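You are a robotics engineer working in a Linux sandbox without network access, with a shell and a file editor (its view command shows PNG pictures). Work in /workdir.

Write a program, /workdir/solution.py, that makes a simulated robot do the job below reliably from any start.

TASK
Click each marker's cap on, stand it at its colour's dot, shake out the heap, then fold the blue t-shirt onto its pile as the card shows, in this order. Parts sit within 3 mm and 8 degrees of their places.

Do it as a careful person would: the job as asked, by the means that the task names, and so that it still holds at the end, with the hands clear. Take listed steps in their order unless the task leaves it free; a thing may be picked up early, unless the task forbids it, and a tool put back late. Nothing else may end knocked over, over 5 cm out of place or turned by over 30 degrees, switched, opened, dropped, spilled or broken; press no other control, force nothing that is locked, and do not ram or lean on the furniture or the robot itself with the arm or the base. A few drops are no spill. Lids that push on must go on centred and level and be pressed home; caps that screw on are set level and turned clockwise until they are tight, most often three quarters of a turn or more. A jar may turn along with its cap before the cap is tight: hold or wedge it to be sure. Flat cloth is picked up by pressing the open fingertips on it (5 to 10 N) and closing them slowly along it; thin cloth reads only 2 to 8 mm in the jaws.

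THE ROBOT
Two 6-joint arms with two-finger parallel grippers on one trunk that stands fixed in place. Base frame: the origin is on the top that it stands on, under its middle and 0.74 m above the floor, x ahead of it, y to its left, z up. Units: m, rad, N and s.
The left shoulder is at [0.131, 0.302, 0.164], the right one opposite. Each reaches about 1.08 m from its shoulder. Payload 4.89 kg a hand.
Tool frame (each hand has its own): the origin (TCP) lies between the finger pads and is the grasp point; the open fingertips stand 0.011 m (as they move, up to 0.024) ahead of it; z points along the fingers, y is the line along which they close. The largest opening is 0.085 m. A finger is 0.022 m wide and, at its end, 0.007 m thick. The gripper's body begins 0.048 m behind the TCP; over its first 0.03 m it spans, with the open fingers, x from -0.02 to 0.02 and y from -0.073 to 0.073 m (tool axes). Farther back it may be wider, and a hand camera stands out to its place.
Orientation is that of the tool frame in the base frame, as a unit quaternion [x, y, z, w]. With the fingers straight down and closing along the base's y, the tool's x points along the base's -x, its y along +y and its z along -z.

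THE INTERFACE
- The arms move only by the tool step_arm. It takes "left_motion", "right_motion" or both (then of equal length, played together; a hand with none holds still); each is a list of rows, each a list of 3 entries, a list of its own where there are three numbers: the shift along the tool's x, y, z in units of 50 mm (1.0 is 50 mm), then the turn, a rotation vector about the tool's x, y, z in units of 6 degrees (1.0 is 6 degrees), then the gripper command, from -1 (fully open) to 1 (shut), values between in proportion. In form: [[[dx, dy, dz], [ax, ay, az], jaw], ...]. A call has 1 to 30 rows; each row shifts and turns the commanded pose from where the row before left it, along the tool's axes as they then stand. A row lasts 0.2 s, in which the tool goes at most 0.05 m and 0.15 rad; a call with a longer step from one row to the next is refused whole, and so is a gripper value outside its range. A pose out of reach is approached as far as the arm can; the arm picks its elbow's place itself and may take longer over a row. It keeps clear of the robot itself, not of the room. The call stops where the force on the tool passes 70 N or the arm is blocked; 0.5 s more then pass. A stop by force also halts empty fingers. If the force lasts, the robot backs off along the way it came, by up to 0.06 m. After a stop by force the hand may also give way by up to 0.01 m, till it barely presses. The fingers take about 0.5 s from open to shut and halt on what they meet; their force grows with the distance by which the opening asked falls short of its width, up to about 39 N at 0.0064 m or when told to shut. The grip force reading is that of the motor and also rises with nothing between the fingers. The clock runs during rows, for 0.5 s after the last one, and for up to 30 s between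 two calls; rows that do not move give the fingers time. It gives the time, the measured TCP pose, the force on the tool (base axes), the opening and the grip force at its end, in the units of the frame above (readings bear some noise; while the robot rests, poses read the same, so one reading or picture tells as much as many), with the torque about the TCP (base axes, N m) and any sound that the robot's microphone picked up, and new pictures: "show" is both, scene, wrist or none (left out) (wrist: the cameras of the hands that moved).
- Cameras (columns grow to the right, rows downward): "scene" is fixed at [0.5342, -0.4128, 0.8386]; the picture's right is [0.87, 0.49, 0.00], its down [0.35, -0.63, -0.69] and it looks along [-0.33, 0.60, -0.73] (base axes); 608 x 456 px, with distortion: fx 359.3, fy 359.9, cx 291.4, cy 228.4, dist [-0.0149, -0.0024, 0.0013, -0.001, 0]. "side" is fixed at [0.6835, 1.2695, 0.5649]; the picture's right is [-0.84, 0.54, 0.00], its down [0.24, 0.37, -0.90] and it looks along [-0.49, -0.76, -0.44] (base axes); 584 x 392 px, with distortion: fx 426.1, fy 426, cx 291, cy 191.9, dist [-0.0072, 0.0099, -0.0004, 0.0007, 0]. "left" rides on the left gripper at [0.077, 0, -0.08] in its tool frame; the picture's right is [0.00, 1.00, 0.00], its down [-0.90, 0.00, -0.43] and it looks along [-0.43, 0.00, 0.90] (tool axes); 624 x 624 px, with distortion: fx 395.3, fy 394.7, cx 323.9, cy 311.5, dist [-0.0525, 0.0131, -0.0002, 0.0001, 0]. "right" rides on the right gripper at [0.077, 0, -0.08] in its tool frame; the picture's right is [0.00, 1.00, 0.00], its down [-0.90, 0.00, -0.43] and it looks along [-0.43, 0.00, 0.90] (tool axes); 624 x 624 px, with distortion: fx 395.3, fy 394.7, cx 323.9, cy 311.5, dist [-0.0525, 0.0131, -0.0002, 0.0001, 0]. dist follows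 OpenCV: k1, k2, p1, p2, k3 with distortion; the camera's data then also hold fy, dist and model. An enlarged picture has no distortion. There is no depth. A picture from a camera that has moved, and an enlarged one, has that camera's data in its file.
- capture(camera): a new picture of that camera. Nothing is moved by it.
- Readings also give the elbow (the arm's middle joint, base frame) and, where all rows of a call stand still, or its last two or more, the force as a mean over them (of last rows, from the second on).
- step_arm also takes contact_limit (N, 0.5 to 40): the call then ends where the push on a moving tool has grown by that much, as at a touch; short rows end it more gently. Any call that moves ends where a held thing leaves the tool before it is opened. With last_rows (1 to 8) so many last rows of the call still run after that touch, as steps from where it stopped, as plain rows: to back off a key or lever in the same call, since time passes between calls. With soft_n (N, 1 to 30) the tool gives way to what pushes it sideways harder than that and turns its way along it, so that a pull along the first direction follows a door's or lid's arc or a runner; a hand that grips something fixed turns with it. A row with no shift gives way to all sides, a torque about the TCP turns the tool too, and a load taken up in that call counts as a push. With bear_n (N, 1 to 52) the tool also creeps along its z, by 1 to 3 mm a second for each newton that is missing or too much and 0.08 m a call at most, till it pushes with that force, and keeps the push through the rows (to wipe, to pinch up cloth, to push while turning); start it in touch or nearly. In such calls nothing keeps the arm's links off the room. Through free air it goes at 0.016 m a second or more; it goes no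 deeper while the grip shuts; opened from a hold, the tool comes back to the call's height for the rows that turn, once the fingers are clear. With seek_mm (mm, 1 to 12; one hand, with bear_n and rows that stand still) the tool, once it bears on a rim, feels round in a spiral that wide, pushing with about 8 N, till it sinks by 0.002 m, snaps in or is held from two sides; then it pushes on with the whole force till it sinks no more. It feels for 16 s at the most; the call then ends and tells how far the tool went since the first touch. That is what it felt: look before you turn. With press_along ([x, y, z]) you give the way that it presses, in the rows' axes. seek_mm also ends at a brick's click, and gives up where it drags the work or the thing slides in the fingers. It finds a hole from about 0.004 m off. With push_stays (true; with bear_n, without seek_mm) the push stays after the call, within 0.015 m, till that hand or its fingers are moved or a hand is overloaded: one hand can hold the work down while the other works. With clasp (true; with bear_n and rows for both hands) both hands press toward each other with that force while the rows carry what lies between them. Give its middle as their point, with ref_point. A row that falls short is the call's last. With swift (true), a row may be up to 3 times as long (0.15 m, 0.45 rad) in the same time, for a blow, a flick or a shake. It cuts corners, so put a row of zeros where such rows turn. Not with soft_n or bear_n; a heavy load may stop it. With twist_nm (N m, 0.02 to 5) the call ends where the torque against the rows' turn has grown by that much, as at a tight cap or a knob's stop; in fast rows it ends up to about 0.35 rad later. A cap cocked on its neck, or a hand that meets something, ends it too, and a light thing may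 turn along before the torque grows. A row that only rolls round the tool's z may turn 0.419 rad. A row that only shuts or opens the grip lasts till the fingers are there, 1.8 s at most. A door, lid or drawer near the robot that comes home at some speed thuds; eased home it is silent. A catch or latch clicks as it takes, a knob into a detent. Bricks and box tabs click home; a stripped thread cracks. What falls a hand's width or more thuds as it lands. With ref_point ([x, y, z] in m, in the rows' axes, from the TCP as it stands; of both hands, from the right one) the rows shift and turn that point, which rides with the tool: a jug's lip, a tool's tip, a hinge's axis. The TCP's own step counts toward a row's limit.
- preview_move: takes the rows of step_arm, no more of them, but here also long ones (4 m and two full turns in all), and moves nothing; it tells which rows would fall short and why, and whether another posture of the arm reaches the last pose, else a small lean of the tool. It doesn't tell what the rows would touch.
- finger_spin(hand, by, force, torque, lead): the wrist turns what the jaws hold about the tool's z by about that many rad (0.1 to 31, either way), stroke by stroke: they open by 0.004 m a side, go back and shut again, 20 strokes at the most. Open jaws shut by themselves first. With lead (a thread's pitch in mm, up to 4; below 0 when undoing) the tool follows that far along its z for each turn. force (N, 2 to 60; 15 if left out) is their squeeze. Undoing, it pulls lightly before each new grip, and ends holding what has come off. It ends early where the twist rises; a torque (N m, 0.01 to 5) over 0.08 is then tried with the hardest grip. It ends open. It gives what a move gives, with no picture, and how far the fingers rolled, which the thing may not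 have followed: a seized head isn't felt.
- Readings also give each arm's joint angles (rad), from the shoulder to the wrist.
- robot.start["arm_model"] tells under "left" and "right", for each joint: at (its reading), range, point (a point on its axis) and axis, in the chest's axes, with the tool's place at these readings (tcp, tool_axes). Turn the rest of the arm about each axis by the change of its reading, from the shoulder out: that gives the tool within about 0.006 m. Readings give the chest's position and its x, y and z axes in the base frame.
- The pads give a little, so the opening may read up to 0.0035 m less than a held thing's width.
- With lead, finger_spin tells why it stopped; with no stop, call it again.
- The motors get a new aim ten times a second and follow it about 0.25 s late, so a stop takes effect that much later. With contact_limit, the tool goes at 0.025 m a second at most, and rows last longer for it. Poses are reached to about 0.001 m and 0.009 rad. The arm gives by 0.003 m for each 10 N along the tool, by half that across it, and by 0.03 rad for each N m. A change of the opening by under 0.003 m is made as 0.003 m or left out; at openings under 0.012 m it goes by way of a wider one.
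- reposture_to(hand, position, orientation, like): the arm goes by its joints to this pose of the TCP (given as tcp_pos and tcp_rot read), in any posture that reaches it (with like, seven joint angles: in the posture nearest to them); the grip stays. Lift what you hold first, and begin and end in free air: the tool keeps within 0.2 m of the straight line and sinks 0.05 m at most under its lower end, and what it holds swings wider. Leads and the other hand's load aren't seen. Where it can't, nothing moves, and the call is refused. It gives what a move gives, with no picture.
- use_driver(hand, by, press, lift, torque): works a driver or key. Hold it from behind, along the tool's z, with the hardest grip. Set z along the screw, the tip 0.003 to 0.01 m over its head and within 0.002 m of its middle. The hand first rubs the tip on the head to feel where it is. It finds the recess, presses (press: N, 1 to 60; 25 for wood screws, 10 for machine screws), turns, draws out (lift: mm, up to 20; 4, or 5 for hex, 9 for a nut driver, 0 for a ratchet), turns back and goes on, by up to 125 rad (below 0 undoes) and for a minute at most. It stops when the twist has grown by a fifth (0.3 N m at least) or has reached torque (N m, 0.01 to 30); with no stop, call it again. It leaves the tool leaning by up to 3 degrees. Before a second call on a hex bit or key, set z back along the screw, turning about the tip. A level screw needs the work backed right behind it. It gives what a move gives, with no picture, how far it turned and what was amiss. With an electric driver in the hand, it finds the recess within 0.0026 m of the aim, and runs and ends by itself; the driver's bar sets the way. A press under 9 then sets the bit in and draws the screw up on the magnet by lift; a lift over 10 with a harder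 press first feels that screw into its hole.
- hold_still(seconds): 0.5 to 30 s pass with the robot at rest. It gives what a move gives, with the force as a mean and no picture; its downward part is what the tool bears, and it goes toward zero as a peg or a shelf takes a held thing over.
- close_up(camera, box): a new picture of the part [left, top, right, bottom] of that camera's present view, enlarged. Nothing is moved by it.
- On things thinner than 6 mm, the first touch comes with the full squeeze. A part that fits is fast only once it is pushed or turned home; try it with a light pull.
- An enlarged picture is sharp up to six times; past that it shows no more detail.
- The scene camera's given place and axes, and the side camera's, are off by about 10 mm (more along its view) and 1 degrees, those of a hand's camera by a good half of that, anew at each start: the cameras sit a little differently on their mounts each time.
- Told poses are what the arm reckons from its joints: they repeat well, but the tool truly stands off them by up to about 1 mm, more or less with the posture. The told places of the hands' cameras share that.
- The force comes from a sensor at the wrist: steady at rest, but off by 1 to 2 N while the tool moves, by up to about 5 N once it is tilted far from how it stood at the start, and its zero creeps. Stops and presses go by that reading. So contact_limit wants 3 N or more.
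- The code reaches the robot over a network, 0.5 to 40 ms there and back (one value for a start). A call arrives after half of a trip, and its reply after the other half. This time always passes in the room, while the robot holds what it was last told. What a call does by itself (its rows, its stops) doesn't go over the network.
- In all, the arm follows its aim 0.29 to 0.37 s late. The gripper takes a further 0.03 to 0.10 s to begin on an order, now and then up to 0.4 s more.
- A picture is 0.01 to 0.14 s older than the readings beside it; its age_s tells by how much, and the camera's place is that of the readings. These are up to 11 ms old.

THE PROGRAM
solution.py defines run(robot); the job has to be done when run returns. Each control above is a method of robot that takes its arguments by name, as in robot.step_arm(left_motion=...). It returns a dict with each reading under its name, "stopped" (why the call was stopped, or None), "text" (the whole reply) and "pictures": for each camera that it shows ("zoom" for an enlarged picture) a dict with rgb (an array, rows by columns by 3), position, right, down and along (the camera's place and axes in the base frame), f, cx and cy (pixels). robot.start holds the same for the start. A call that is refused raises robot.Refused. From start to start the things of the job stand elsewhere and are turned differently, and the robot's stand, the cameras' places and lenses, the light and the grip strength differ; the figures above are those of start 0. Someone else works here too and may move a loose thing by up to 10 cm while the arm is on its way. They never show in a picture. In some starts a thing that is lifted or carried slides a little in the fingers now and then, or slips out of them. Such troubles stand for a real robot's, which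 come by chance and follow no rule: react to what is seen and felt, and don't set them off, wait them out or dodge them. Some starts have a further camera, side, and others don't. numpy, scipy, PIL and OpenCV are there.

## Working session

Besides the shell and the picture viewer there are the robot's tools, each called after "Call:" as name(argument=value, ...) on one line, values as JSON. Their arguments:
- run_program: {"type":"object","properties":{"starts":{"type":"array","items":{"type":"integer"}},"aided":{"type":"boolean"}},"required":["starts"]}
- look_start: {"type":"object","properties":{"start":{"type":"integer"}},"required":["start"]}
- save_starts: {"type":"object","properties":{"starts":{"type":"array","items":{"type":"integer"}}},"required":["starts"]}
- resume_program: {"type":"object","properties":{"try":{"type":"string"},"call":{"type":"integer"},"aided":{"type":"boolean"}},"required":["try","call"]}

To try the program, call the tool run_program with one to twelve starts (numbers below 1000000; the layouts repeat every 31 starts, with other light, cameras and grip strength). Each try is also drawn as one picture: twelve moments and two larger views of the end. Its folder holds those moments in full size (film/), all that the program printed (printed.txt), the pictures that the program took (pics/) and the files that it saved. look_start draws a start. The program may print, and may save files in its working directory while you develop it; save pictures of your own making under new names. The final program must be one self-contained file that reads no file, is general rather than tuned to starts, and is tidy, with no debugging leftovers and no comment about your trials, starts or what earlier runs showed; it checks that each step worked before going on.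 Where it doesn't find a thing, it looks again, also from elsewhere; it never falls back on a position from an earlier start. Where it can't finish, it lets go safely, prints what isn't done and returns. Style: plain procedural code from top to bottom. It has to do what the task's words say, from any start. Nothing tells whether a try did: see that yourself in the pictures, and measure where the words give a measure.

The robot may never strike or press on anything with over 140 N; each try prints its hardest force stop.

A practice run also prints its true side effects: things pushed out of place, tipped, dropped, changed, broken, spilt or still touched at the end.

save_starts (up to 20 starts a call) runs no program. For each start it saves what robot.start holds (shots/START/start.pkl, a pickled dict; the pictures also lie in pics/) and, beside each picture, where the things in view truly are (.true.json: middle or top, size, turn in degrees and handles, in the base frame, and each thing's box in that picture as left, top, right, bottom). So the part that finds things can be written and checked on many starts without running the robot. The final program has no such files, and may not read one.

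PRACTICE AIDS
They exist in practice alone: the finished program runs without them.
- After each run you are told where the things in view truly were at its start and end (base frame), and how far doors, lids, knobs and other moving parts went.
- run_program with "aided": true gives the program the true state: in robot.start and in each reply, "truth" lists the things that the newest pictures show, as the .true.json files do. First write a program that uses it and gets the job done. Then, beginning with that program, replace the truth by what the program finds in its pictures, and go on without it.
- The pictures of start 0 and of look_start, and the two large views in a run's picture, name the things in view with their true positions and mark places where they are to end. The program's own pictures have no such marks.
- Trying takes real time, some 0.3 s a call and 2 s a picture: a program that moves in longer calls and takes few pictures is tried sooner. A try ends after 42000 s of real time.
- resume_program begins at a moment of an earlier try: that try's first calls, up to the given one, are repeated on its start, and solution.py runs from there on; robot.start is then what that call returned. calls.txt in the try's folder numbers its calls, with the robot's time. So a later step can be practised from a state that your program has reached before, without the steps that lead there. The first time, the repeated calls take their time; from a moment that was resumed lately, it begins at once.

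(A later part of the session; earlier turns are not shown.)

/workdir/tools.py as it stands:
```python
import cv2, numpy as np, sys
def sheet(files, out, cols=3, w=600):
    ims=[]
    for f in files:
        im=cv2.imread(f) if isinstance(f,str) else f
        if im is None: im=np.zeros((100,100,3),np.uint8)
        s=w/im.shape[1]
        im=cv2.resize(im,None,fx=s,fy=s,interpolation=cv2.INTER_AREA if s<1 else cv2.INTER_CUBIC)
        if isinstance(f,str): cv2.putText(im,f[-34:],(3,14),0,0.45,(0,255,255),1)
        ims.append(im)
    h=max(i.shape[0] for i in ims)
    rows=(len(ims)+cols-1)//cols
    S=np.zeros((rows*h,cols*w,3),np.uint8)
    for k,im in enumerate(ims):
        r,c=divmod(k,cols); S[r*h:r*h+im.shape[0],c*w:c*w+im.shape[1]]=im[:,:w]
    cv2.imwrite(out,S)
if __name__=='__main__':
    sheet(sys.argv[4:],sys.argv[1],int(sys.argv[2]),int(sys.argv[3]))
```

```bash
cd /workdir; cat > stats.py <<'EOF'
import json,glob,pickle,numpy as np
np.set_printoptions(precision=3,suppress=True,linewidth=200)
for s in range(31):
    T={}
    for f in glob.glob(f'shots/{s}/pics/*.true.json'):
        for t in json.load(open(f))['things']:
            n=t['name']
            if n.startswith('folded'): n+=' top' if t['centre'][2]>0.03 else ' low'
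            T[n]=t
    d=pickle.load(open(f'shots/{s}/start.pkl','rb'))
    print('==',s,list(d['pictures']), 'scene',d['pictures']['scene']['position'], 'side',d['pictures'].get('side',{}).get('position'))
    print('   ',d['left_tcp_pos'],d['right_tcp_pos'], d['left_joint angles'], d['right_joint angles'])
    for n in sorted(T):
        t=T[n]
        if s>3 and n.endswith('marker') and n!='red marker': continue
        print('    ',n,t['centre'],t.get('yaw'),t.get('tilt'),t.get('size') if ('fold' in n or s==0) else '', t.get('top_z',''))
EOF
python3 stats.py | head -330
```

```text
== 0 ['scene', 'right', 'left', 'side'] scene [ 0.534 -0.413  0.839] side [0.683 1.27  0.565]
    [0.4287, 0.4863, 0.3456] [0.474, 0.0214, 0.3142] [-0.543, -0.34, 0.0, 1.852, 1.513, 1.573, -0.543] [0.595, 0.236, 0.0, 1.389, 1.625, 1.571, 0.595]
     blue t-shirt [0.051, 0.949, -0.005] None None None 0.088
     class board [0.285, -0.002, 0.011] 90.0 0 [0.43, 0.4, 0.021] 
     folded blue t-shirt low [0.342, 0.076, 0.019] 89.0 0 [0.215, 0.244, 0.021] 
     folded blue t-shirt top [0.35, 0.081, 0.04] 91.0 0 [0.215, 0.244, 0.021] 
     green marker [0.285, -0.121, 0.017] 105.0 90 [0.016, 0.019, 0.132] 
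     green marker cap [0.25, -0.17, 0.019] -82.0 90 [0.019, 0.019, 0.042] 
     purple marker [0.395, -0.121, 0.017] 105.0 90 [0.016, 0.019, 0.132] 
     purple marker cap [0.097, -0.161, 0.019] 22.0 90 [0.019, 0.019, 0.042] 
     red marker [0.34, -0.121, 0.017] 105.0 90 [0.016, 0.019, 0.132] 
     red marker cap [0.172, -0.002, 0.019] 171.0 90 [0.019, 0.019, 0.042] 
     yellow marker [0.45, -0.121, 0.017] 105.0 90 [0.016, 0.019, 0.132] 
     yellow marker cap [0.1, -0.115, 0.019] -92.0 90 [0.019, 0.019, 0.042] 
== 1 ['scene', 'right', 'left', 'side'] scene [ 0.434 -0.429  0.854] side [ 1.187 -0.521  0.729]
    [0.4358, 0.6068, 0.3553] [0.4674, 0.0847, 0.3569] [-0.787, -0.223, 0.0, 1.745, 1.522, 1.571, -0.787] [0.684, 0.346, 0.0, 1.134, 1.482, 1.571, 0.684]
     blue t-shirt [0.052, 0.956, -0.005] None None  0.088
     class board [0.285, -0.002, 0.011] 90.0 0  
     folded blue t-shirt low [0.342, 0.076, 0.019] 89.0 0 [0.215, 0.244, 0.021] 
     folded blue t-shirt top [0.35, 0.081, 0.04] 91.0 0 [0.215, 0.244, 0.021] 
     green marker [0.285, -0.121, 0.017] 104.0 90  
     green marker cap [0.228, -0.165, 0.019] 161.0 90  
     purple marker [0.395, -0.121, 0.017] 104.0 90  
     purple marker cap [0.03, -0.103, 0.01] -60.0 90  
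     red marker [0.34, -0.121, 0.017] 104.0 90  
     red marker cap [0.175, -0.004, 0.018] 82.0 90  
     yellow marker [0.45, -0.121, 0.017] 104.0 90  
     yellow marker cap [0.137, -0.036, 0.018] -166.0 90  
== 2 ['scene', 'right', 'left', 'side'] scene [-0.104  0.041  0.83 ] side [ 0.982 -0.327  0.483]
    [0.4943, 0.616, 0.3345] [0.3865, 0.0404, 0.3536] [-0.709, -0.082, 0.0, 1.681, 1.599, 1.571, -0.709] [0.714, 0.133, 0.0, 1.412, 1.546, 1.571, 0.716]
     blue t-shirt [0.11, 1.012, -0.005] None None  0.088
     class board [0.335, 0.048, 0.011] 90.0 0  
     folded blue t-shirt low [0.392, 0.126, 0.019] 89.0 0 [0.215, 0.244, 0.021] 
     folded blue t-shirt top [0.4, 0.131, 0.04] 91.0 0 [0.215, 0.244, 0.021] 
     green marker [0.335, -0.071, 0.017] 105.0 90  
     green marker cap [0.289, -0.096, 0.019] 138.0 90  
     marker block [0.177, 0.158, 0.029] 90.0 0  
     purple marker [0.445, -0.071, 0.017] 105.0 90  
     purple marker cap [0.189, -0.084, 0.019] 59.0 90  
     red marker [0.39, -0.071, 0.017] 105.0 90  
     red marker cap [0.225, 0.04, 0.019] -49.0 90  
     yellow marker [0.5, -0.071, 0.017] 105.0 90  
     yellow marker cap [0.143, 0.018, 0.019] 164.0 90  
== 3 ['scene', 'right', 'left', 'side'] scene [-0.11   0.05   0.832] side [1.441 1.77  0.664]
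    [0.3422, 0.5075, 0.3547] [0.384, 0.0588, 0.2927] [-0.771, -0.55, 0.0, 1.941, 1.389, 1.571, -0.771] [0.742, 0.173, 0.0, 1.52, 1.695, 1.569, 0.744]
     blue t-shirt [0.071, 1.006, -0.005] None None  0.088
     class board [0.335, 0.048, 0.011] 90.0 0  
     folded blue t-shirt low [0.392, 0.126, 0.019] 89.0 0 [0.215, 0.244, 0.021] 
     folded blue t-shirt top [0.4, 0.131, 0.04] 91.0 0 [0.215, 0.244, 0.021] 
     green marker [0.335, -0.071, 0.017] 105.0 90  
     green marker cap [0.26, -0.102, 0.03] -90.0 0  
     marker block [0.177, 0.158, 0.029] 90.0 0  
     purple marker [0.445, -0.071, 0.017] 105.0 90  
     purple marker cap [0.242, -0.14, 0.019] -8.0 90  
     red marker [0.39, -0.071, 0.017] 105.0 90  
     red marker cap [0.29, -0.063, 0.019] -131.0 90  
     yellow marker [0.5, -0.071, 0.017] 105.0 90  
     yellow marker cap [0.179, 0.037, 0.019] 109.0 90  
== 4 ['scene', 'right', 'left', 'side'] scene [0.541 1.256 0.881] side [ 0.958 -0.284  0.519]
    [0.4745, 0.5217, 0.3598] [0.3875, 0.0268, 0.3193] [-0.562, -0.206, 0.0, 1.721, 1.517, 1.569, -0.562] [0.695, 0.108, 0.0, 1.527, 1.635, 1.571, 0.695]
     blue t-shirt [-0.03, 1.029, -0.005] None None  0.088
     class board [0.285, 0.098, 0.011] 90.0 0  
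     folded blue t-shirt low [0.342, 0.176, 0.019] 89.0 0 [0.215, 0.244, 0.021] 
     folded blue t-shirt top [0.35, 0.181, 0.04] 91.0 0 [0.215, 0.244, 0.021] 
     green marker cap [0.21, -0.052, 0.03] -90.0 0  
     marker block [0.127, 0.208, 0.029] 90.0 0  
     purple marker cap [0.109, -0.055, 0.019] 76.0 90  
     red marker [0.34, -0.021, 0.017] 105.0 90  
     red marker cap [0.179, -0.015, 0.019] -179.0 90  
     yellow marker cap [0.12, 0.053, 0.019] 173.0 90  
== 5 ['scene', 'right', 'left', 'side'] scene [ 0.797 -0.518  1.229] side [ 0.911 -0.503  0.453]
    [0.4386, 0.528, 0.3535] [0.4721, 0.0514, 0.2758] [-0.627, -0.29, 0.0, 1.798, 1.508, 1.569, -0.627] [0.637, 0.293, 0.0, 1.414, 1.709, 1.571, 0.637]
     blue t-shirt [-0.022, 0.94, -0.005] None None  0.088
     class board [0.285, -0.002, 0.011] 90.0 0  
     folded blue t-shirt low [0.342, 0.076, 0.019] 89.0 0 [0.215, 0.244, 0.021] 
     folded blue t-shirt top [0.35, 0.081, 0.04] 91.0 0 [0.215, 0.244, 0.021] 
     green marker cap [0.235, -0.148, 0.019] 159.0 90  
     marker block [0.127, 0.108, 0.029] 90.0 0  
     purple marker cap [0.121, -0.235, 0.01] -63.0 90  
     red marker [0.34, -0.121, 0.017] 104.0 90  
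     red marker cap [0.214, -0.112, 0.019] -177.0 90  
     yellow marker cap [0.1, -0.055, 0.019] -49.0 90  
== 6 ['scene', 'right', 'left', 'side'] scene [0.871 0.986 0.825] side [ 0.913 -0.371  0.6  ]
    [0.4362, 0.5879, 0.3462] [0.466, 0.0926, 0.3022] [-0.75, -0.243, 0.0, 1.784, 1.539, 1.571, -0.752] [0.695, 0.356, 0.0, 1.262, 1.618, 1.571, 0.695]
     blue t-shirt [0.004, 0.951, -0.005] None None  0.088
     class board [0.285, -0.002, 0.011] 90.0 0  
     folded blue t-shirt low [0.342, 0.076, 0.019] 89.0 0 [0.215, 0.244, 0.021] 
     folded blue t-shirt top [0.35, 0.081, 0.04] 91.0 0 [0.215, 0.244, 0.021] 
     green marker cap [0.187, -0.184, 0.019] 46.0 90  
     marker block [0.127, 0.108, 0.029] 90.0 0  
     purple marker cap [0.15, -0.177, 0.019] -161.0 90  
     red marker [0.34, -0.121, 0.017] 105.0 90  
     red marker cap [0.172, -0.115, 0.019] 69.0 90  
     yellow marker cap [0.103, -0.028, 0.019] -44.0 90  
== 7 ['scene', 'right', 'left', 'side'] scene [ 0.716 -0.406  0.746] side [1.048 1.475 0.581]
    [0.3361, 0.5032, 0.3487] [0.3887, 0.0157, 0.3616] [-0.777, -0.574, 0.0, 1.967, 1.395, 1.571, -0.777] [0.677, 0.087, 0.0, 1.442, 1.531, 1.571, 0.679]
     blue t-shirt [0.072, 0.946, -0.005] None None  0.088
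     class board [0.285, -0.002, 0.011] 90.0 0  
     folded blue t-shirt low [0.342, 0.076, 0.019] 89.0 0 [0.215, 0.244, 0.021] 
     folded blue t-shirt top [0.35, 0.081, 0.04] 91.0 0 [0.215, 0.244, 0.021] 
     green marker cap [0.177, -0.137, 0.019] -172.0 90  
     marker block [0.127, 0.108, 0.029] 90.0 0  
     purple marker cap [0.119, -0.176, 0.019] -58.0 90  
     red marker [0.34, -0.121, 0.017] 105.0 90  
     red marker cap [0.171, -0.009, 0.019] 131.0 90  
     yellow marker cap [0.152, -0.053, 0.019] 152.0 90  
== 8 ['scene', 'right', 'left', 'side'] scene [-0.08   0.283  1.211] side [ 0.908 -0.383  0.352]
    [0.5227, 0.6043, 0.3648] [0.4652, 0.0921, 0.2643] [-0.651, -0.028, 0.0, 1.553, 1.525, 1.571, -0.653] [0.695, 0.363, 0.0, 1.349, 1.712, 1.571, 0.695]
     blue t-shirt [-0.023, 1.049, -0.005] None None  0.088
     class board [0.285, 0.098, 0.011] 90.0 0  
     folded blue t-shirt low [0.342, 0.176, 0.019] 89.0 0 [0.215, 0.244, 0.021] 
     folded blue t-shirt top [0.35, 0.181, 0.04] 91.0 0 [0.215, 0.244, 0.021] 
     green marker cap [0.231, -0.048, 0.019] 180.0 90  
     marker block [0.127, 0.208, 0.029] 90.0 0  
     purple marker cap [0.062, -0.045, 0.01] 178.0 90  
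     red marker [0.34, -0.021, 0.017] 104.0 90  
     red marker cap [0.195, -0.006, 0.019] 179.0 90  
     yellow marker cap [0.107, 0.014, 0.019] -2.0 90  
== 9 ['scene', 'right', 'left', 'side'] scene [ 1.125 -0.359  0.945] side [ 0.959 -0.314  0.364]
    [0.3432, 0.4864, 0.3148] [0.3867, 0.0393, 0.3465] [-0.709, -0.578, 0.0, 2.054, 1.477, 1.573, -0.709] [0.712, 0.131, 0.0, 1.433, 1.564, 1.571, 0.712]
     blue t-shirt [-0.003, 1.051, -0.005] None None  0.088
     class board [0.285, 0.098, 0.011] 90.0 0  
     folded blue t-shirt low [0.342, 0.176, 0.019] 89.0 0 [0.215, 0.244, 0.021] 
     folded blue t-shirt top [0.35, 0.181, 0.04] 91.0 0 [0.215, 0.244, 0.021] 
     green marker cap [0.237, -0.048, 0.018] 147.0 90  
     marker block [0.127, 0.208, 0.029] 90.0 0  
     purple marker cap [0.092, -0.055, 0.018] 51.0 91  
     red marker [0.34, -0.021, 0.017] 104.0 90  
     red marker cap [0.183, -0.016, 0.018] -169.0 90  
     yellow marker cap [0.026, 0.076, 0.01] -1.0 90  
== 10 ['scene', 'right', 'left', 'side'] scene [-0.201 -0.173  0.932] side [ 0.916 -0.331  0.416]
    [0.3957, 0.5769, 0.323] [0.4661, 0.0895, 0.2392] [-0.808, -0.353, 0.0, 1.918, 1.566, 1.571, -0.808] [0.691, 0.37, 0.0, 1.403, 1.773, 1.571, 0.691]
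     blue t-shirt [-0.029, 1.059, -0.005] None None  0.088
     class board [0.285, 0.098, 0.011] 90.0 0  
     folded blue t-shirt low [0.342, 0.176, 0.019] 89.0 0 [0.215, 0.244, 0.021] 
     folded blue t-shirt top [0.35, 0.181, 0.04] 91.0 0 [0.215, 0.244, 0.021] 
     green marker cap [0.236, -0.082, 0.019] 177.0 90  
     marker block [0.127, 0.208, 0.029] 90.0 0  
     purple marker cap [0.155, -0.065, 0.019] -113.0 90  
     red marker [0.34, -0.021, 0.017] 105.0 90  
     red marker cap [0.18, -0.014, 0.019] -38.0 90  
     yellow marker cap [0.118, 0.01, 0.019] 107.0 90  
== 11 ['scene', 'right', 'left', 'side'] scene [-0.221 -0.072  0.977] side [1.279 3.061 1.087]
    [0.456, 0.5629, 0.3079] [0.3867, 0.0411, 0.3567] [-0.67, -0.216, 0.0, 1.862, 1.644, 1.571, -0.67] [0.716, 0.134, 0.0, 1.403, 1.539, 1.573, 0.717]
     blue t-shirt [0.059, 1.055, -0.005] None None  0.088
     class board [0.285, 0.098, 0.011] 90.0 0  
     folded blue t-shirt low [0.342, 0.176, 0.019] 89.0 0 [0.215, 0.244, 0.021] 
     folded blue t-shirt top [0.35, 0.181, 0.04] 91.0 0 [0.215, 0.244, 0.021] 
     green marker cap [0.247, -0.061, 0.019] 97.0 90  
     marker block [0.127, 0.208, 0.029] 90.0 0  
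     purple marker cap [0.09, -0.077, 0.019] 57.0 90  
     red marker [0.34, -0.021, 0.017] 105.0 90  
     red marker cap [0.16, 0.089, 0.019] 120.0 90  
     yellow marker cap [0.11, 0.078, 0.019] -112.0 90  
== 12 ['scene', 'right', 'left', 'side'] scene [-0.105  0.043  0.83 ] side [0.939 1.609 0.661]
    [0.3836, 0.4612, 0.2648] [0.4749, 0.0031, 0.2891] [-0.552, -0.473, 0.0, 2.135, 1.663, 1.569, -0.553] [0.567, 0.209, 0.0, 1.485, 1.695, 1.571, 0.567]
     blue t-shirt [0.047, 0.991, -0.005] None None  0.088
     class board [0.335, 0.048, 0.011] 90.0 0  
     folded blue t-shirt low [0.392, 0.126, 0.019] 89.0 0 [0.215, 0.244, 0.021] 
     folded blue t-shirt top [0.4, 0.131, 0.04] 91.0 0 [0.215, 0.244, 0.021] 
     green marker cap [0.227, -0.075, 0.018] 155.0 90  
     marker block [0.177, 0.158, 0.029] 90.0 0  
     purple marker cap [0.145, -0.116, 0.018] 120.0 90  
     red marker [0.39, -0.071, 0.017] 105.0 90  
     red marker cap [0.266, -0.06, 0.018] 140.0 90  
     yellow marker cap [0.174, -0.004, 0.019] 165.0 90  
== 13 ['scene', 'right', 'left', 'side'] scene [0.548 0.967 0.972] side [ 0.907 -0.538  0.47 ]
    [0.4587, 0.5587, 0.2697] [0.4648, 0.0911, 0.3299] [-0.658, -0.202, 0.0, 1.95, 1.747, 1.571, -0.658] [0.695, 0.353, 0.0, 1.194, 1.545, 1.573, 0.696]
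     blue t-shirt [0.022, 0.857, -0.005] None None  0.088
     class board [0.285, -0.102, 0.011] 90.0 0  
     folded blue t-shirt low [0.342, -0.024, 0.019] 89.0 0 [0.215, 0.244, 0.021] 
     folded blue t-shirt top [0.35, -0.019, 0.04] 91.0 0 [0.215, 0.244, 0.021] 
     green marker cap [0.239, -0.285, 0.019] -7.0 90  
     purple marker cap [0.166, -0.249, 0.019] -95.0 90  
     red marker [0.34, -0.221, 0.017] 104.0 90  
     red marker cap [0.249, -0.187, 0.019] -38.0 90  
     yellow marker cap [0.175, -0.146, 0.019] 115.0 90  
== 14 ['scene', 'right', 'left', 'side'] scene [ 0.417 -0.353  1.057] side [ 0.793 -0.567  0.592]
    [0.4174, 0.5125, 0.2847] [0.3834, 0.0636, 0.3021] [-0.625, -0.351, 0.0, 2.014, 1.663, 1.571, -0.625] [0.749, 0.18, 0.0, 1.489, 1.669, 1.571, 0.749]
     blue t-shirt [-0.017, 0.86, -0.005] None None  0.088
     class board [0.285, -0.102, 0.011] 90.0 0  
     folded blue t-shirt low [0.342, -0.024, 0.019] 89.0 0 [0.215, 0.244, 0.021] 
     folded blue t-shirt top [0.35, -0.019, 0.04] 91.0 0 [0.215, 0.244, 0.021] 
     green marker cap [0.192, -0.266, 0.019] 11.0 90  
     marker block [0.127, 0.008, 0.029] 90.0 0  
     purple marker cap [0.176, -0.231, 0.019] -56.0 90  
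     red marker [0.34, -0.221, 0.017] 105.0 90  
     red marker cap [0.21, -0.182, 0.03] -90.0 0  
     yellow marker cap [0.149, -0.137, 0.019] 156.0 90  
== 15 ['scene', 'right', 'left', 'side'] scene [1.268 1.568 1.115] side [ 0.887 -0.495  0.436]
    [0.4833, 0.5362, 0.2932] [0.4747, 0.0119, 0.2959] [-0.578, -0.169, 0.0, 1.862, 1.695, 1.571, -0.579] [0.579, 0.222, 0.0, 1.454, 1.676, 1.571, 0.581]
     blue t-shirt [0.066, 0.956, -0.005] None None  0.088
     class board [0.285, -0.002, 0.011] 90.0 0  
     folded blue t-shirt low [0.342, 0.076, 0.019] 89.0 0 [0.215, 0.244, 0.021] 
     folded blue t-shirt top [0.35, 0.081, 0.04] 91.0 0 [0.215, 0.244, 0.021] 
     green marker cap [0.216, -0.193, 0.019] 85.0 90  
     marker block [0.127, 0.108, 0.029] 90.0 0  
     purple marker cap [0.121, -0.236, 0.01] -61.0 90  
     red marker [0.34, -0.121, 0.017] 104.0 90  
     red marker cap [0.228, -0.109, 0.018] 91.0 90  
     yellow marker cap [0.054, -0.105, 0.009] 58.0 90  
== 16 ['scene', 'right', 'left', 'side'] scene [ 0.479 -0.447  0.936] side [ 0.547 -0.024  1.569]
    [0.436, 0.5051, 0.2616] [0.4727, 0.0423, 0.274] [-0.578, -0.298, 0.0, 2.04, 1.742, 1.571, -0.578] [0.625, 0.279, 0.0, 1.436, 1.716, 1.571, 0.623]
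     blue t-shirt [-0.013, 0.93, -0.005] None None  0.088
     class board [0.285, -0.002, 0.011] 90.0 0  
     folded blue t-shirt low [0.342, 0.076, 0.019] 89.0 0 [0.215, 0.244, 0.021] 
     folded blue t-shirt top [0.35, 0.081, 0.04] 91.0 0 [0.215, 0.244, 0.021] 
     green marker cap [0.229, -0.127, 0.019] 28.0 90  
     marker block [0.127, 0.108, 0.029] 90.0 0  
     purple marker cap [0.123, -0.235, 0.01] -69.0 90  
     red marker [0.34, -0.121, 0.017] 104.0 90  
     red marker cap [0.179, -0.07, 0.019] 14.0 90  
     yellow marker cap [0.14, -0.082, 0.03] -90.0 0  
== 17 ['scene', 'right', 'left', 'side'] scene [0.875 1.34  1.597] side [ 0.946 -0.314  0.621]
    [0.4309, 0.6605, 0.3348] [0.5609, 0.0035, 0.3226] [-0.883, -0.168, 0.0, 1.754, 1.587, 1.571, -0.883] [0.496, 0.361, 0.0, 1.201, 1.562, 1.571, 0.497]
     blue t-shirt [0.042, 0.949, -0.005] None None  0.087
     class board [0.285, -0.002, 0.011] 90.0 0  
     folded blue t-shirt low [0.342, 0.076, 0.019] 89.0 0 [0.215, 0.244, 0.021] 
     folded blue t-shirt top [0.35, 0.081, 0.04] 91.0 0 [0.215, 0.244, 0.021] 
     green marker cap [0.183, -0.189, 0.019] 156.0 90  
     purple marker cap [0.146, -0.174, 0.019] -108.0 90  
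     red marker [0.34, -0.121, 0.017] 105.0 90  
     red marker cap [0.236, -0.107, 0.019] -94.0 90  
     yellow marker cap [0.155, -0.046, 0.019] 10.0 90  
== 18 ['scene', 'right', 'left', 'side'] scene [-0.112  0.038  0.824] side [1.025 1.08  0.459]
    [0.3833, 0.5442, 0.3498] [0.4673, 0.0829, 0.2684] [-0.764, -0.414, 0.0, 1.885, 1.473, 1.571, -0.764] [0.682, 0.347, 0.0, 1.36, 1.707, 1.571, 0.682]
     blue t-shirt [0.014, 0.958, -0.005] None None  0.088
     class board [0.285, -0.002, 0.011] 90.0 0  
     folded blue t-shirt low [0.342, 0.076, 0.019] 89.0 0 [0.215, 0.244, 0.021] 
     folded blue t-shirt top [0.35, 0.081, 0.04] 91.0 0 [0.215, 0.244, 0.021] 
     green marker cap [0.228, -0.137, 0.019] 143.0 90  
     marker block [0.127, 0.108, 0.029] 90.0 0  
     purple marker cap [0.028, -0.169, 0.01] 28.0 90  
     red marker [0.34, -0.121, 0.017] 104.0 90  
     red marker cap [0.21, -0.082, 0.03] -90.0 0  
     yellow marker cap [0.166, -0.029, 0.019] -170.0 90  
== 19 ['scene', 'right', 'left', 'side'] scene [ 0.21  -0.229  0.993] side [1.098 2.424 1.086]
    [0.4418, 0.5021, 0.3615] [0.4745, 0.0237, 0.2719] [-0.562, -0.297, 0.0, 1.784, 1.487, 1.571, -0.562] [0.597, 0.25, 0.0, 1.482, 1.731, 1.571, 0.597]
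     blue t-shirt [0.072, 1.036, -0.005] None None  0.087
     class board [0.285, 0.098, 0.011] 90.0 0  
     folded blue t-shirt low [0.342, 0.176, 0.019] 89.0 0 [0.215, 0.244, 0.021] 
     folded blue t-shirt top [0.35, 0.181, 0.04] 91.0 0 [0.215, 0.244, 0.021] 
     green marker cap [0.213, -0.083, 0.019] 45.0 90  
     purple marker cap [0.132, -0.085, 0.018] 72.0 90  
     red marker [0.34, -0.021, 0.017] 105.0 90  
     red marker cap [0.187, 0.008, 0.018] -179.0 90  
     yellow marker cap [0.1, 0.012, 0.018] 61.0 90  
== 20 ['scene', 'right', 'left', 'side'] scene [ 0.915 -0.348  1.208] side [0.85  1.214 0.478]
    [0.4849, 0.5345, 0.3334] [0.4662, 0.0871, 0.2645] [-0.572, -0.173, 0.0, 1.761, 1.59, 1.571, -0.572] [0.688, 0.356, 0.0, 1.358, 1.714, 1.571, 0.688]
     blue t-shirt [0.022, 0.947, -0.005] None None  0.087
     class board [0.285, -0.002, 0.011] 90.0 0  
     folded blue t-shirt low [0.342, 0.076, 0.019] 89.0 0 [0.215, 0.244, 0.021] 
     folded blue t-shirt top [0.35, 0.081, 0.04] 91.0 0 [0.215, 0.244, 0.021] 
     green marker cap [0.23, -0.165, 0.019] 116.0 90  
     marker block [0.127, 0.108, 0.029] 90.0 0  
     purple marker cap [0.164, -0.143, 0.019] -104.0 90  
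     red marker [0.34, -0.121, 0.017] 105.0 90  
     red marker cap [0.181, -0.095, 0.019] -68.0 90  
     yellow marker cap [0.156, -0.013, 0.019] 132.0 90  
== 21 ['scene', 'right', 'left', 'side'] scene [0.746 0.938 0.857] side [ 0.792 -0.6    0.477]
    [0.3728, 0.4837, 0.2998] [0.4732, 0.0406, 0.2952] [-0.635, -0.497, 0.0, 2.058, 1.562, 1.571, -0.634] [0.621, 0.272, 0.0, 1.391, 1.662, 1.571, 0.623]
     blue t-shirt [0.068, 0.851, -0.005] None None  0.088
     class board [0.285, -0.102, 0.011] 90.0 0  
     folded blue t-shirt low [0.342, -0.024, 0.019] 89.0 0 [0.215, 0.244, 0.021] 
     folded blue t-shirt top [0.35, -0.019, 0.04] 91.0 0 [0.215, 0.244, 0.021] 
     green marker cap [0.193, -0.274, 0.019] 59.0 90  
     marker block [0.127, 0.008, 0.029] 90.0 0  
     purple marker cap [0.079, -0.29, 0.017] -152.0 115  
     red marker [0.34, -0.221, 0.017] 105.0 90  
     red marker cap [0.192, -0.212, 0.019] 143.0 90  
     yellow marker cap [0.101, -0.113, 0.019] 103.0 90  
== 22 ['scene', 'right', 'left', 'side'] scene [1.2   1.608 1.274] side [ 0.303 -0.281  0.964]
    [0.4872, 0.6086, 0.2883] [0.4744, 0.0255, 0.2688] [-0.707, -0.096, 0.0, 1.812, 1.716, 1.571, -0.707] [0.6, 0.253, 0.0, 1.484, 1.738, 1.573, 0.599]
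     blue t-shirt [0.002, 1.05, -0.005] None None  0.088
     class board [0.285, 0.098, 0.011] 90.0 0  
     folded blue t-shirt low [0.342, 0.176, 0.019] 89.0 0 [0.215, 0.244, 0.021] 
     folded blue t-shirt top [0.35, 0.181, 0.04] 91.0 0 [0.215, 0.244, 0.021] 
     green marker cap [0.21, -0.052, 0.03] -90.0 0  
     purple marker cap [0.112, -0.061, 0.019] 93.0 90  
     red marker [0.34, -0.021, 0.017] 105.0 90  
     red marker cap [0.25, 0.001, 0.019] 178.0 90  
     yellow marker cap [0.176, 0.099, 0.019] 95.0 90  
== 23 ['scene', 'right', 'left', 'side'] scene [-0.094 -0.208  0.99 ] side [ 0.875 -0.407  0.417]
    [0.4916, 0.6269, 0.3063] [0.384, 0.0572, 0.3335] [-0.731, -0.07, 0.0, 1.742, 1.669, 1.573, -0.731] [0.74, 0.164, 0.0, 1.426, 1.59, 1.571, 0.74]
     blue t-shirt [0.017, 1.054, -0.005] None None  0.088
     class board [0.285, 0.098, 0.011] 90.0 0  
     folded blue t-shirt low [0.342, 0.176, 0.019] 89.0 0 [0.215, 0.244, 0.021] 
     folded blue t-shirt top [0.35, 0.181, 0.04] 91.0 0 [0.215, 0.244, 0.021] 
     green marker cap [0.139, -0.09, 0.019] 165.0 90  
     marker block [0.127, 0.208, 0.029] 90.0 0  
     purple marker cap [0.093, -0.131, 0.009] -88.0 90  
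     red marker [0.34, -0.021, 0.017] 105.0 90  
     red marker cap [0.206, -0.005, 0.019] -121.0 90  
     yellow marker cap [0.112, 0.04, 0.019] -88.0 90  
== 24 ['scene', 'right', 'left', 'side'] scene [-0.105  0.047  0.833] side [ 1.065 -0.295  0.38 ]
    [0.4381, 0.5467, 0.3413] [0.4658, 0.0872, 0.3506] [-0.668, -0.279, 0.0, 1.822, 1.545, 1.569, -0.667] [0.688, 0.347, 0.0, 1.15, 1.497, 1.571, 0.688]
     blue t-shirt [0.05, 0.997, -0.005] None None  0.088
     class board [0.335, 0.048, 0.011] 90.0 0  
     folded blue t-shirt low [0.392, 0.126, 0.019] 89.0 0 [0.215, 0.244, 0.021] 
     folded blue t-shirt top [0.4, 0.131, 0.04] 91.0 0 [0.215, 0.244, 0.021] 
     green marker cap [0.274, -0.128, 0.019] 134.0 90  
     marker block [0.177, 0.158, 0.029] 90.0 0  
     purple marker cap [0.215, -0.117, 0.019] -81.0 90  
     red marker [0.39, -0.071, 0.017] 105.0 90  
     red marker cap [0.279, -0.061, 0.019] -53.0 90  
     yellow marker cap [0.156, -0.058, 0.019] -27.0 90  
== 25 ['scene', 'right', 'left', 'side'] scene [ 0.818 -0.45   0.812] side [0.862 1.443 0.691]
    [0.4427, 0.5007, 0.3405] [0.388, 0.0213, 0.3601] [-0.559, -0.297, 0.0, 1.836, 1.539, 1.571, -0.557] [0.686, 0.098, 0.0, 1.435, 1.531, 1.571, 0.686]
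     blue t-shirt [0.058, 0.838, -0.005] None None  0.088
     class board [0.285, -0.102, 0.011] 90.0 0  
     folded blue t-shirt low [0.342, -0.024, 0.019] 89.0 0 [0.215, 0.244, 0.021] 
     folded blue t-shirt top [0.35, -0.019, 0.04] 91.0 0 [0.215, 0.244, 0.021] 
     green marker cap [0.244, -0.24, 0.019] -137.0 90  
     marker block [0.127, 0.008, 0.029] 90.0 0  
     purple marker cap [0.155, -0.34, 0.009] -123.0 90  
     red marker [0.34, -0.221, 0.017] 104.0 90  
     red marker cap [0.175, -0.143, 0.019] -168.0 90  
     yellow marker cap [0.111, -0.16, 0.019] 159.0 90  
== 26 ['scene', 'right', 'left', 'side'] scene [ 0.863 -0.231  0.781] side [0.909 1.866 1.188]
    [0.4505, 0.556, 0.2954] [0.3877, 0.0245, 0.3253] [-0.665, -0.234, 0.0, 1.908, 1.672, 1.571, -0.665] [0.689, 0.103, 0.0, 1.517, 1.621, 1.571, 0.689]
     blue t-shirt [0.017, 1.056, -0.005] None None  0.088
     class board [0.285, 0.098, 0.011] 90.0 0  
     folded blue t-shirt low [0.342, 0.176, 0.019] 89.0 0 [0.215, 0.244, 0.021] 
     folded blue t-shirt top [0.35, 0.181, 0.04] 91.0 0 [0.215, 0.244, 0.021] 
     green marker cap [0.159, -0.062, 0.019] -125.0 90  
     marker block [0.127, 0.208, 0.029] 90.0 0  
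     purple marker cap [0.107, -0.135, 0.01] 67.0 90  
     red marker [0.34, -0.021, 0.017] 105.0 90  
     red marker cap [0.173, 0.02, 0.019] 43.0 90  
     yellow marker cap [0.095, 0.064, 0.019] -55.0 90  Exception ignored on flushing sys.stdout:
BrokenPipeError: [Errno 32] Broken pipe
```

```bash
cd /workdir; python3 stats.py | grep -A3 -E "^== (27|28|29|30)" | grep -E "==|board|shirt \[" ; python3 stats.py | grep "class board" | sort | uniq -c; python3 stats.py | grep -c "'side'"
mkdir -p src; cat > src/base.py <<'EOF'
import math
import numpy as np
import cv2
from scipy.spatial.transform import Rotation as Rot

HANDS = ("left", "right")
UP = np.array([0.0, 0.0, 1.0])
S = {}


def unit(v):
    v = np.asarray(v, float)
    return v / max(np.linalg.norm(v), 1e-12)


def frame(z, y):
    z = unit(z)
    y = np.asarray(y, float)
    y = unit(y - z * (y @ z))
    return np.column_stack([np.cross(y, z), y, z])


def down(yaw=0.0):
    return frame(-UP, [-math.sin(yaw), math.cos(yaw), 0])


def note(reply):
    S["last"] = reply
    return reply


def pose(hand):
    r = S["last"]
    return np.array(r[hand + "_tcp_pos"], float), Rot.from_quat(r[hand + "_tcp_rot"]).as_matrix()


def jaw_of(width):
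    return float(np.clip(1 - 2 * width / 0.085, -1, 1))


def rows_for(hand, poses, jaw):
    p, R = pose(hand)
    rows = []
    for q, Q in poses:
        rows.append([(R.T @ (q - p) / 0.05).tolist(), (Rot.from_matrix(R.T @ Q).as_rotvec() / math.radians(6)).tolist(), jaw])
        p, R = q, Q
    return rows


def line(p, R, q, Q, n):
    w = Rot.from_matrix(R.T @ Q).as_rotvec()
    return [(p + (q - p) * k / n, R @ Rot.from_rotvec(w * k / n).as_matrix()) for k in range(1, n + 1)]


def go(robot, hand, q, Q=None, jaw=-1, step=0.045, **kw):
    p, R = pose(hand)
    q = np.array(q, float)
    Q = R if Q is None else Q
    n = int(max(1, math.ceil(np.linalg.norm(q - p) / step), math.ceil(Rot.from_matrix(R.T @ Q).magnitude() / 0.14)))
    rows = rows_for(hand, line(p, R, q, Q, n), jaw)
    for i in range(0, n, 30):
        r = note(robot.step_arm(**{hand + "_motion": rows[i:i + 30]}, **kw))
        if r["stopped"]:
            print("stopped", r["stopped"])
            break
    print(hand, np.round(q, 3), "->", r[hand + "_tcp_pos"], r[hand + "_joint angles"])
    return r
EOF
cat > src/x1.py <<'EOF'

def run(robot):
    import os
    print(os.getcwd(), os.listdir('.'))
    note(robot.start)
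    r = go(robot, "right", [0.40, -0.15, 0.35], down(0))
    print(r["text"])
    r = go(robot, "right", [0.30, -0.12, 0.35], frame([-0.43, 0, -0.9], [0, 1, 0]))
    robot.capture(camera="right")
    r = go(robot, "right", [0.27, 0.10, 0.2], frame([-0.43, 0, -0.9], [0, 1, 0]))
    robot.capture(camera="right")
    r = go(robot, "right", [0.27, 0.12, 0.25], frame([-0.9, 0, -0.43], [0, 1, 0]))
    robot.capture(camera="right")
    r = robot.close_up(camera="right", box=[150, 150, 450, 450])
    print(r["text"], {k: v for k, v in r["pictures"]["zoom"].items() if k != "rgb"}, r["pictures"]["zoom"]["rgb"].shape)
    r = go(robot, "left", [0.35, 0.55, 0.55], frame([-0.43, 0, -0.9], [0, 1, 0]))
    robot.capture(camera="left")
    r = go(robot, "left", [0.15, 0.9, 0.40], frame([-0.43, 0, -0.9], [0, 1, 0]))
    robot.capture(camera="left")
    r = robot.close_up(camera="side", box=[50, 70, 270, 230])
EOF
cat src/base.py src/x1.py > solution.py
```

```text
== 27 ['scene', 'right', 'left', 'side'] scene [ 0.139 -0.224  0.98 ] side [ 0.776 -0.404  0.448]
     blue t-shirt [0.07, 1.042, -0.005] None None  0.088
     class board [0.285, 0.098, 0.011] 90.0 0  
== 28 ['scene', 'right', 'left', 'side'] scene [ 0.622 -0.32   0.937] side [ 0.905 -0.454  0.433]
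     blue t-shirt [-0.019, 0.942, -0.005] None None  0.087
     class board [0.285, -0.002, 0.011] 90.0 0  
== 29 ['scene', 'right', 'left', 'side'] scene [ 0.601 -0.438  1.331] side [ 0.95  -0.449  0.403]
     blue t-shirt [0.07, 0.912, -0.005] None None  0.088
     class board [0.285, -0.052, 0.011] 90.0 0  
== 30 ['scene', 'right', 'left', 'side'] scene [ 0.655 -0.404  0.795] side [0.56  1.645 0.727]
     blue t-shirt [0.057, 0.948, -0.005] None None  0.088
     class board [0.285, -0.002, 0.011] 90.0 0  
     11      class board [0.285, -0.002, 0.011] 90.0 0  
      1      class board [0.285, -0.002, 0.011] 90.0 0 [0.43, 0.4, 0.021] 
      1      class board [0.285, -0.052, 0.011] 90.0 0  
      4      class board [0.285, -0.102, 0.011] 90.0 0  
     10      class board [0.285, 0.098, 0.011] 90.0 0  
      4      class board [0.335, 0.048, 0.011] 90.0 0  
31
```

Call:
run_program(starts=[5])

```text
start 5: the program ran to its end; ended at 11 s after 13 calls; force stops 0; side effects: none; picture: runs/004_start5/film.png
truly, at the start (base frame, m): red marker middle [0.34, -0.121, 0.017], turned 104.0 degrees; yellow marker middle [0.45, -0.121, 0.017], turned 104.0 degrees; green marker middle [0.285, -0.121, 0.017], turned 104.0 degrees; purple marker middle [0.395, -0.121, 0.017], turned 104.0 degrees; red marker cap middle [0.214, -0.112, 0.019], turned -177.0 degrees; yellow marker cap middle [0.1, -0.055, 0.019], turned -49.0 degrees; green marker cap middle [0.235, -0.148, 0.019], turned 159.0 degrees; purple marker cap middle [0.121, -0.235, 0.01], turned -63.0 degrees; blue t-shirt middle [-0.022, 0.94, -0.005], its own corners (two of the hem, then the upper outer ends) [[-0.03, 0.86, -0.038], [-0.044, 0.937, -0.039], [0.078, 0.951, -0.039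], [-0.098, 0.884, -0.037]], the middle of its top edge [0.036, 1.03, -0.038], 17% lying open; folded blue t-shirt middle [0.35, 0.081, 0.04], turned 91.0 degrees; folded blue t-shirt middle [0.342, 0.076, 0.019], turned 89.0 degrees; class board middle [0.285, -0.002, 0.011], turned 90.0 degrees; marker block middle [0.127, 0.108, 0.029], turned 90.0 degrees
truly, at the end (base frame, m): red marker middle [0.34, -0.121, 0.017], turned 104.0 degrees; yellow marker middle [0.45, -0.121, 0.017], turned 104.0 degrees; green marker middle [0.285, -0.121, 0.017], turned 104.0 degrees; purple marker middle [0.395, -0.121, 0.017], turned 104.0 degrees; red marker cap middle [0.214, -0.112, 0.019], turned -177.0 degrees; yellow marker cap middle [0.1, -0.055, 0.019], turned -49.0 degrees; green marker cap middle [0.235, -0.148, 0.019], turned 159.0 degrees; purple marker cap middle [0.121, -0.235, 0.01], turned -63.0 degrees; blue t-shirt middle [-0.022, 0.94, -0.005], its own corners (two of the hem, then the upper outer ends) [[-0.03, 0.86, -0.038], [-0.044, 0.937, -0.039], [0.078, 0.951, -0.039], [-0.098, 0.884, -0.037]], the middle of its top edge [0.036, 1.03, -0.038], 17% lying open; folded blue t-shirt middle [0.35, 0.081, 0.04], turned 91.0 degrees; folded blue t-shirt middle [0.342, 0.076, 0.019], turned 89.0 degrees; marker block middle [0.127, 0.108, 0.029], turned 90.0 degrees; class board middle [0.285, -0.002, 0.011], turned 90.0 degrees
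/workdir/runs/004_start5 ['.link', 'solution.py', 'printed.txt', 'pics']
right [ 0.4  -0.15  0.35] -> [0.3998, -0.1499, 0.3495] [0.356, -0.19, 0.0, 1.737, 1.55, 1.569, 0.356]
time: 1.9
left_tcp_pos: [0.4387, 0.5279, 0.3535]
left_tcp_rot: [0.0, 1.0, -0.001, 0.0]
left_contact_force: [0.2, -0.1, 0.0]
left_wrist_torque: [0.01, 0.02, 0.0]
left_gripper_width: 0.0853
left_grip_force: 0.0
left_joint angles: [-0.627, -0.29, 0.0, 1.798, 1.508, 1.569, -0.627]
left_elbow: [-0.0341, 0.343, 0.5709]
right_tcp_pos: [0.3998, -0.1499, 0.3495]
right_tcp_rot: [0.0, 1.0, 0.002, 0.002]
right_contact_force: [-0.1, 0.4, -0.6]
right_wrist_torque: [-0.04, 0.01, -0.01]
right_gripper_width: 0.0853
right_grip_force: 0.0
right_joint angles: [0.356, -0.19, 0.0, 1.737, 1.55, 1.569, 0.356]
right_elbow: [-0.0179, -0.441, 0.5809]
right joints allow a turn about the tool's z of: [2.618, -3.316]
chest position: [0.0001, 0.0, 0.1643]
chest axes: [[1.0, -0.0001, 0.0], [0.0001, 1.0, 0.0], [0.0, 0.0, 1.0]]
right [ 0.3  -0.12  0.35] -> [0.3, -0.1199, 0.3507] [0.424, -0.108, 0.0, 1.62, 1.101, 1.401, 0.387]
right [0.27 0.1  0.2 ] -> [0.27, 0.101, 0.2006] [0.805, 0.302, 0.0, 1.58, 1.555, 1.25, 0.75]
right [0.27 0.12 0.25] -> [0.2705, 0.1195, 0.2506] [0.702, 0.59, 0.0, 1.178, 0.764, 0.944, 0.353]
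2.04 times; it has an f, cx and cy of its own {'position': array([0.3107, 0.1176, 0.3548]), 'right': array([0.0057, 1.    , 0.0029]), 'down': array([ 0.7799, -0.0026, -0.6259]), 'along': array([-0.6259,  0.0059, -0.7799]), 'f': 807.1, 'cx': 362.2, 'cy': 336.0, 'age_s': 0.036} (624, 624, 3)
left [0.35 0.55 0.55] -> [0.35, 0.5501, 0.5495] [-0.649, -0.068, 0.0, 1.056, 0.628, 1.831, -0.606]
left [0.15 0.9  0.4 ] -> [0.1477, 0.9, 0.4028] [-1.45, 0.024, 0.0, 1.45, 1.414, 2.018, -1.433]
```

```bash
cd /workdir; ls -la runs/004_start5 runs/004_start5/pics; cat runs/004_start5/calls.txt | cut -c1-200; python3 tools.py tmp/a.png 3 624 runs/004_start5/pics/00[1-9]*.png runs/004_start5/pics/01*.png
```

```text
runs/004_start5:
total 1100
drwxr-xr-x 4 agent agent    4096 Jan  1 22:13 .
drwxr-xr-x 4 agent agent    4096 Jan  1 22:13 ..
-rw-r--r-- 1 agent agent     223 Jan  1  1970 calls.txt
drwxr-xr-x 2 agent agent    4096 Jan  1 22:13 film
-rw-r--r-- 1 agent agent 1093800 Jan  1  1970 film.png
drwxr-xr-x 2 agent agent    4096 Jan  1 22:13 pics
-rw-r--r-- 1 agent agent    1757 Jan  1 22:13 printed.txt
-rw-r--r-- 1 agent agent    2773 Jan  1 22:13 solution.py

runs/004_start5/pics:
total 5828
drwxr-xr-x 2 agent agent   4096 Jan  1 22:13 .
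drwxr-xr-x 4 agent agent   4096 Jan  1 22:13 ..
-rw-r--r-- 1 agent agent    272 Jan  1  1970 000_left.json
-rw-r--r-- 1 agent agent 557383 Jan  1  1970 000_left.png
-rw-r--r-- 1 agent agent    268 Jan  1  1970 000_right.json
-rw-r--r-- 1 agent agent 586094 Jan  1  1970 000_right.png
-rw-r--r-- 1 agent agent    277 Jan  1  1970 000_scene.json
-rw-r--r-- 1 agent agent 422550 Jan  1  1970 000_scene.png
-rw-r--r-- 1 agent agent    276 Jan  1  1970 000_side.json
-rw-r--r-- 1 agent agent 402693 Jan  1  1970 000_side.png
-rw-r--r-- 1 agent agent    271 Jan  1  1970 003_right.json
-rw-r--r-- 1 agent agent 583026 Jan  1  1970 003_right.png
-rw-r--r-- 1 agent agent    272 Jan  1  1970 006_right.json
-rw-r--r-- 1 agent agent 576125 Jan  1  1970 006_right.png
-rw-r--r-- 1 agent agent    276 Jan  1  1970 008_right.json
-rw-r--r-- 1 agent agent 601186 Jan  1  1970 008_right.png
-rw-r--r-- 1 agent agent    197 Jan  1  1970 009_zoom.json
-rw-r--r-- 1 agent agent 601615 Jan  1  1970 009_zoom.png
-rw-r--r-- 1 agent agent    270 Jan  1  1970 011_left.json
-rw-r--r-- 1 agent agent 581372 Jan  1  1970 011_left.png
-rw-r--r-- 1 agent agent    272 Jan  1  1970 014_left.json
-rw-r--r-- 1 agent agent 571648 Jan  1  1970 014_left.png
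-rw-r--r-- 1 agent agent    198 Jan  1  1970 015_zoom.json
-rw-r--r-- 1 agent agent 405935 Jan  1  1970 015_zoom.png
1 1.9 s step_arm
2 3.4 s step_arm
3 3.4 s capture
4 5.3 s step_arm
5 5.3 s capture
6 7.0 s step_arm
7 7.0 s capture
8 7.0 s close_up
9 8.7 s step_arm
10 8.7 s capture
11 11.4 s step_arm
12 11.4 s capture
13 11.4 s close_up
```

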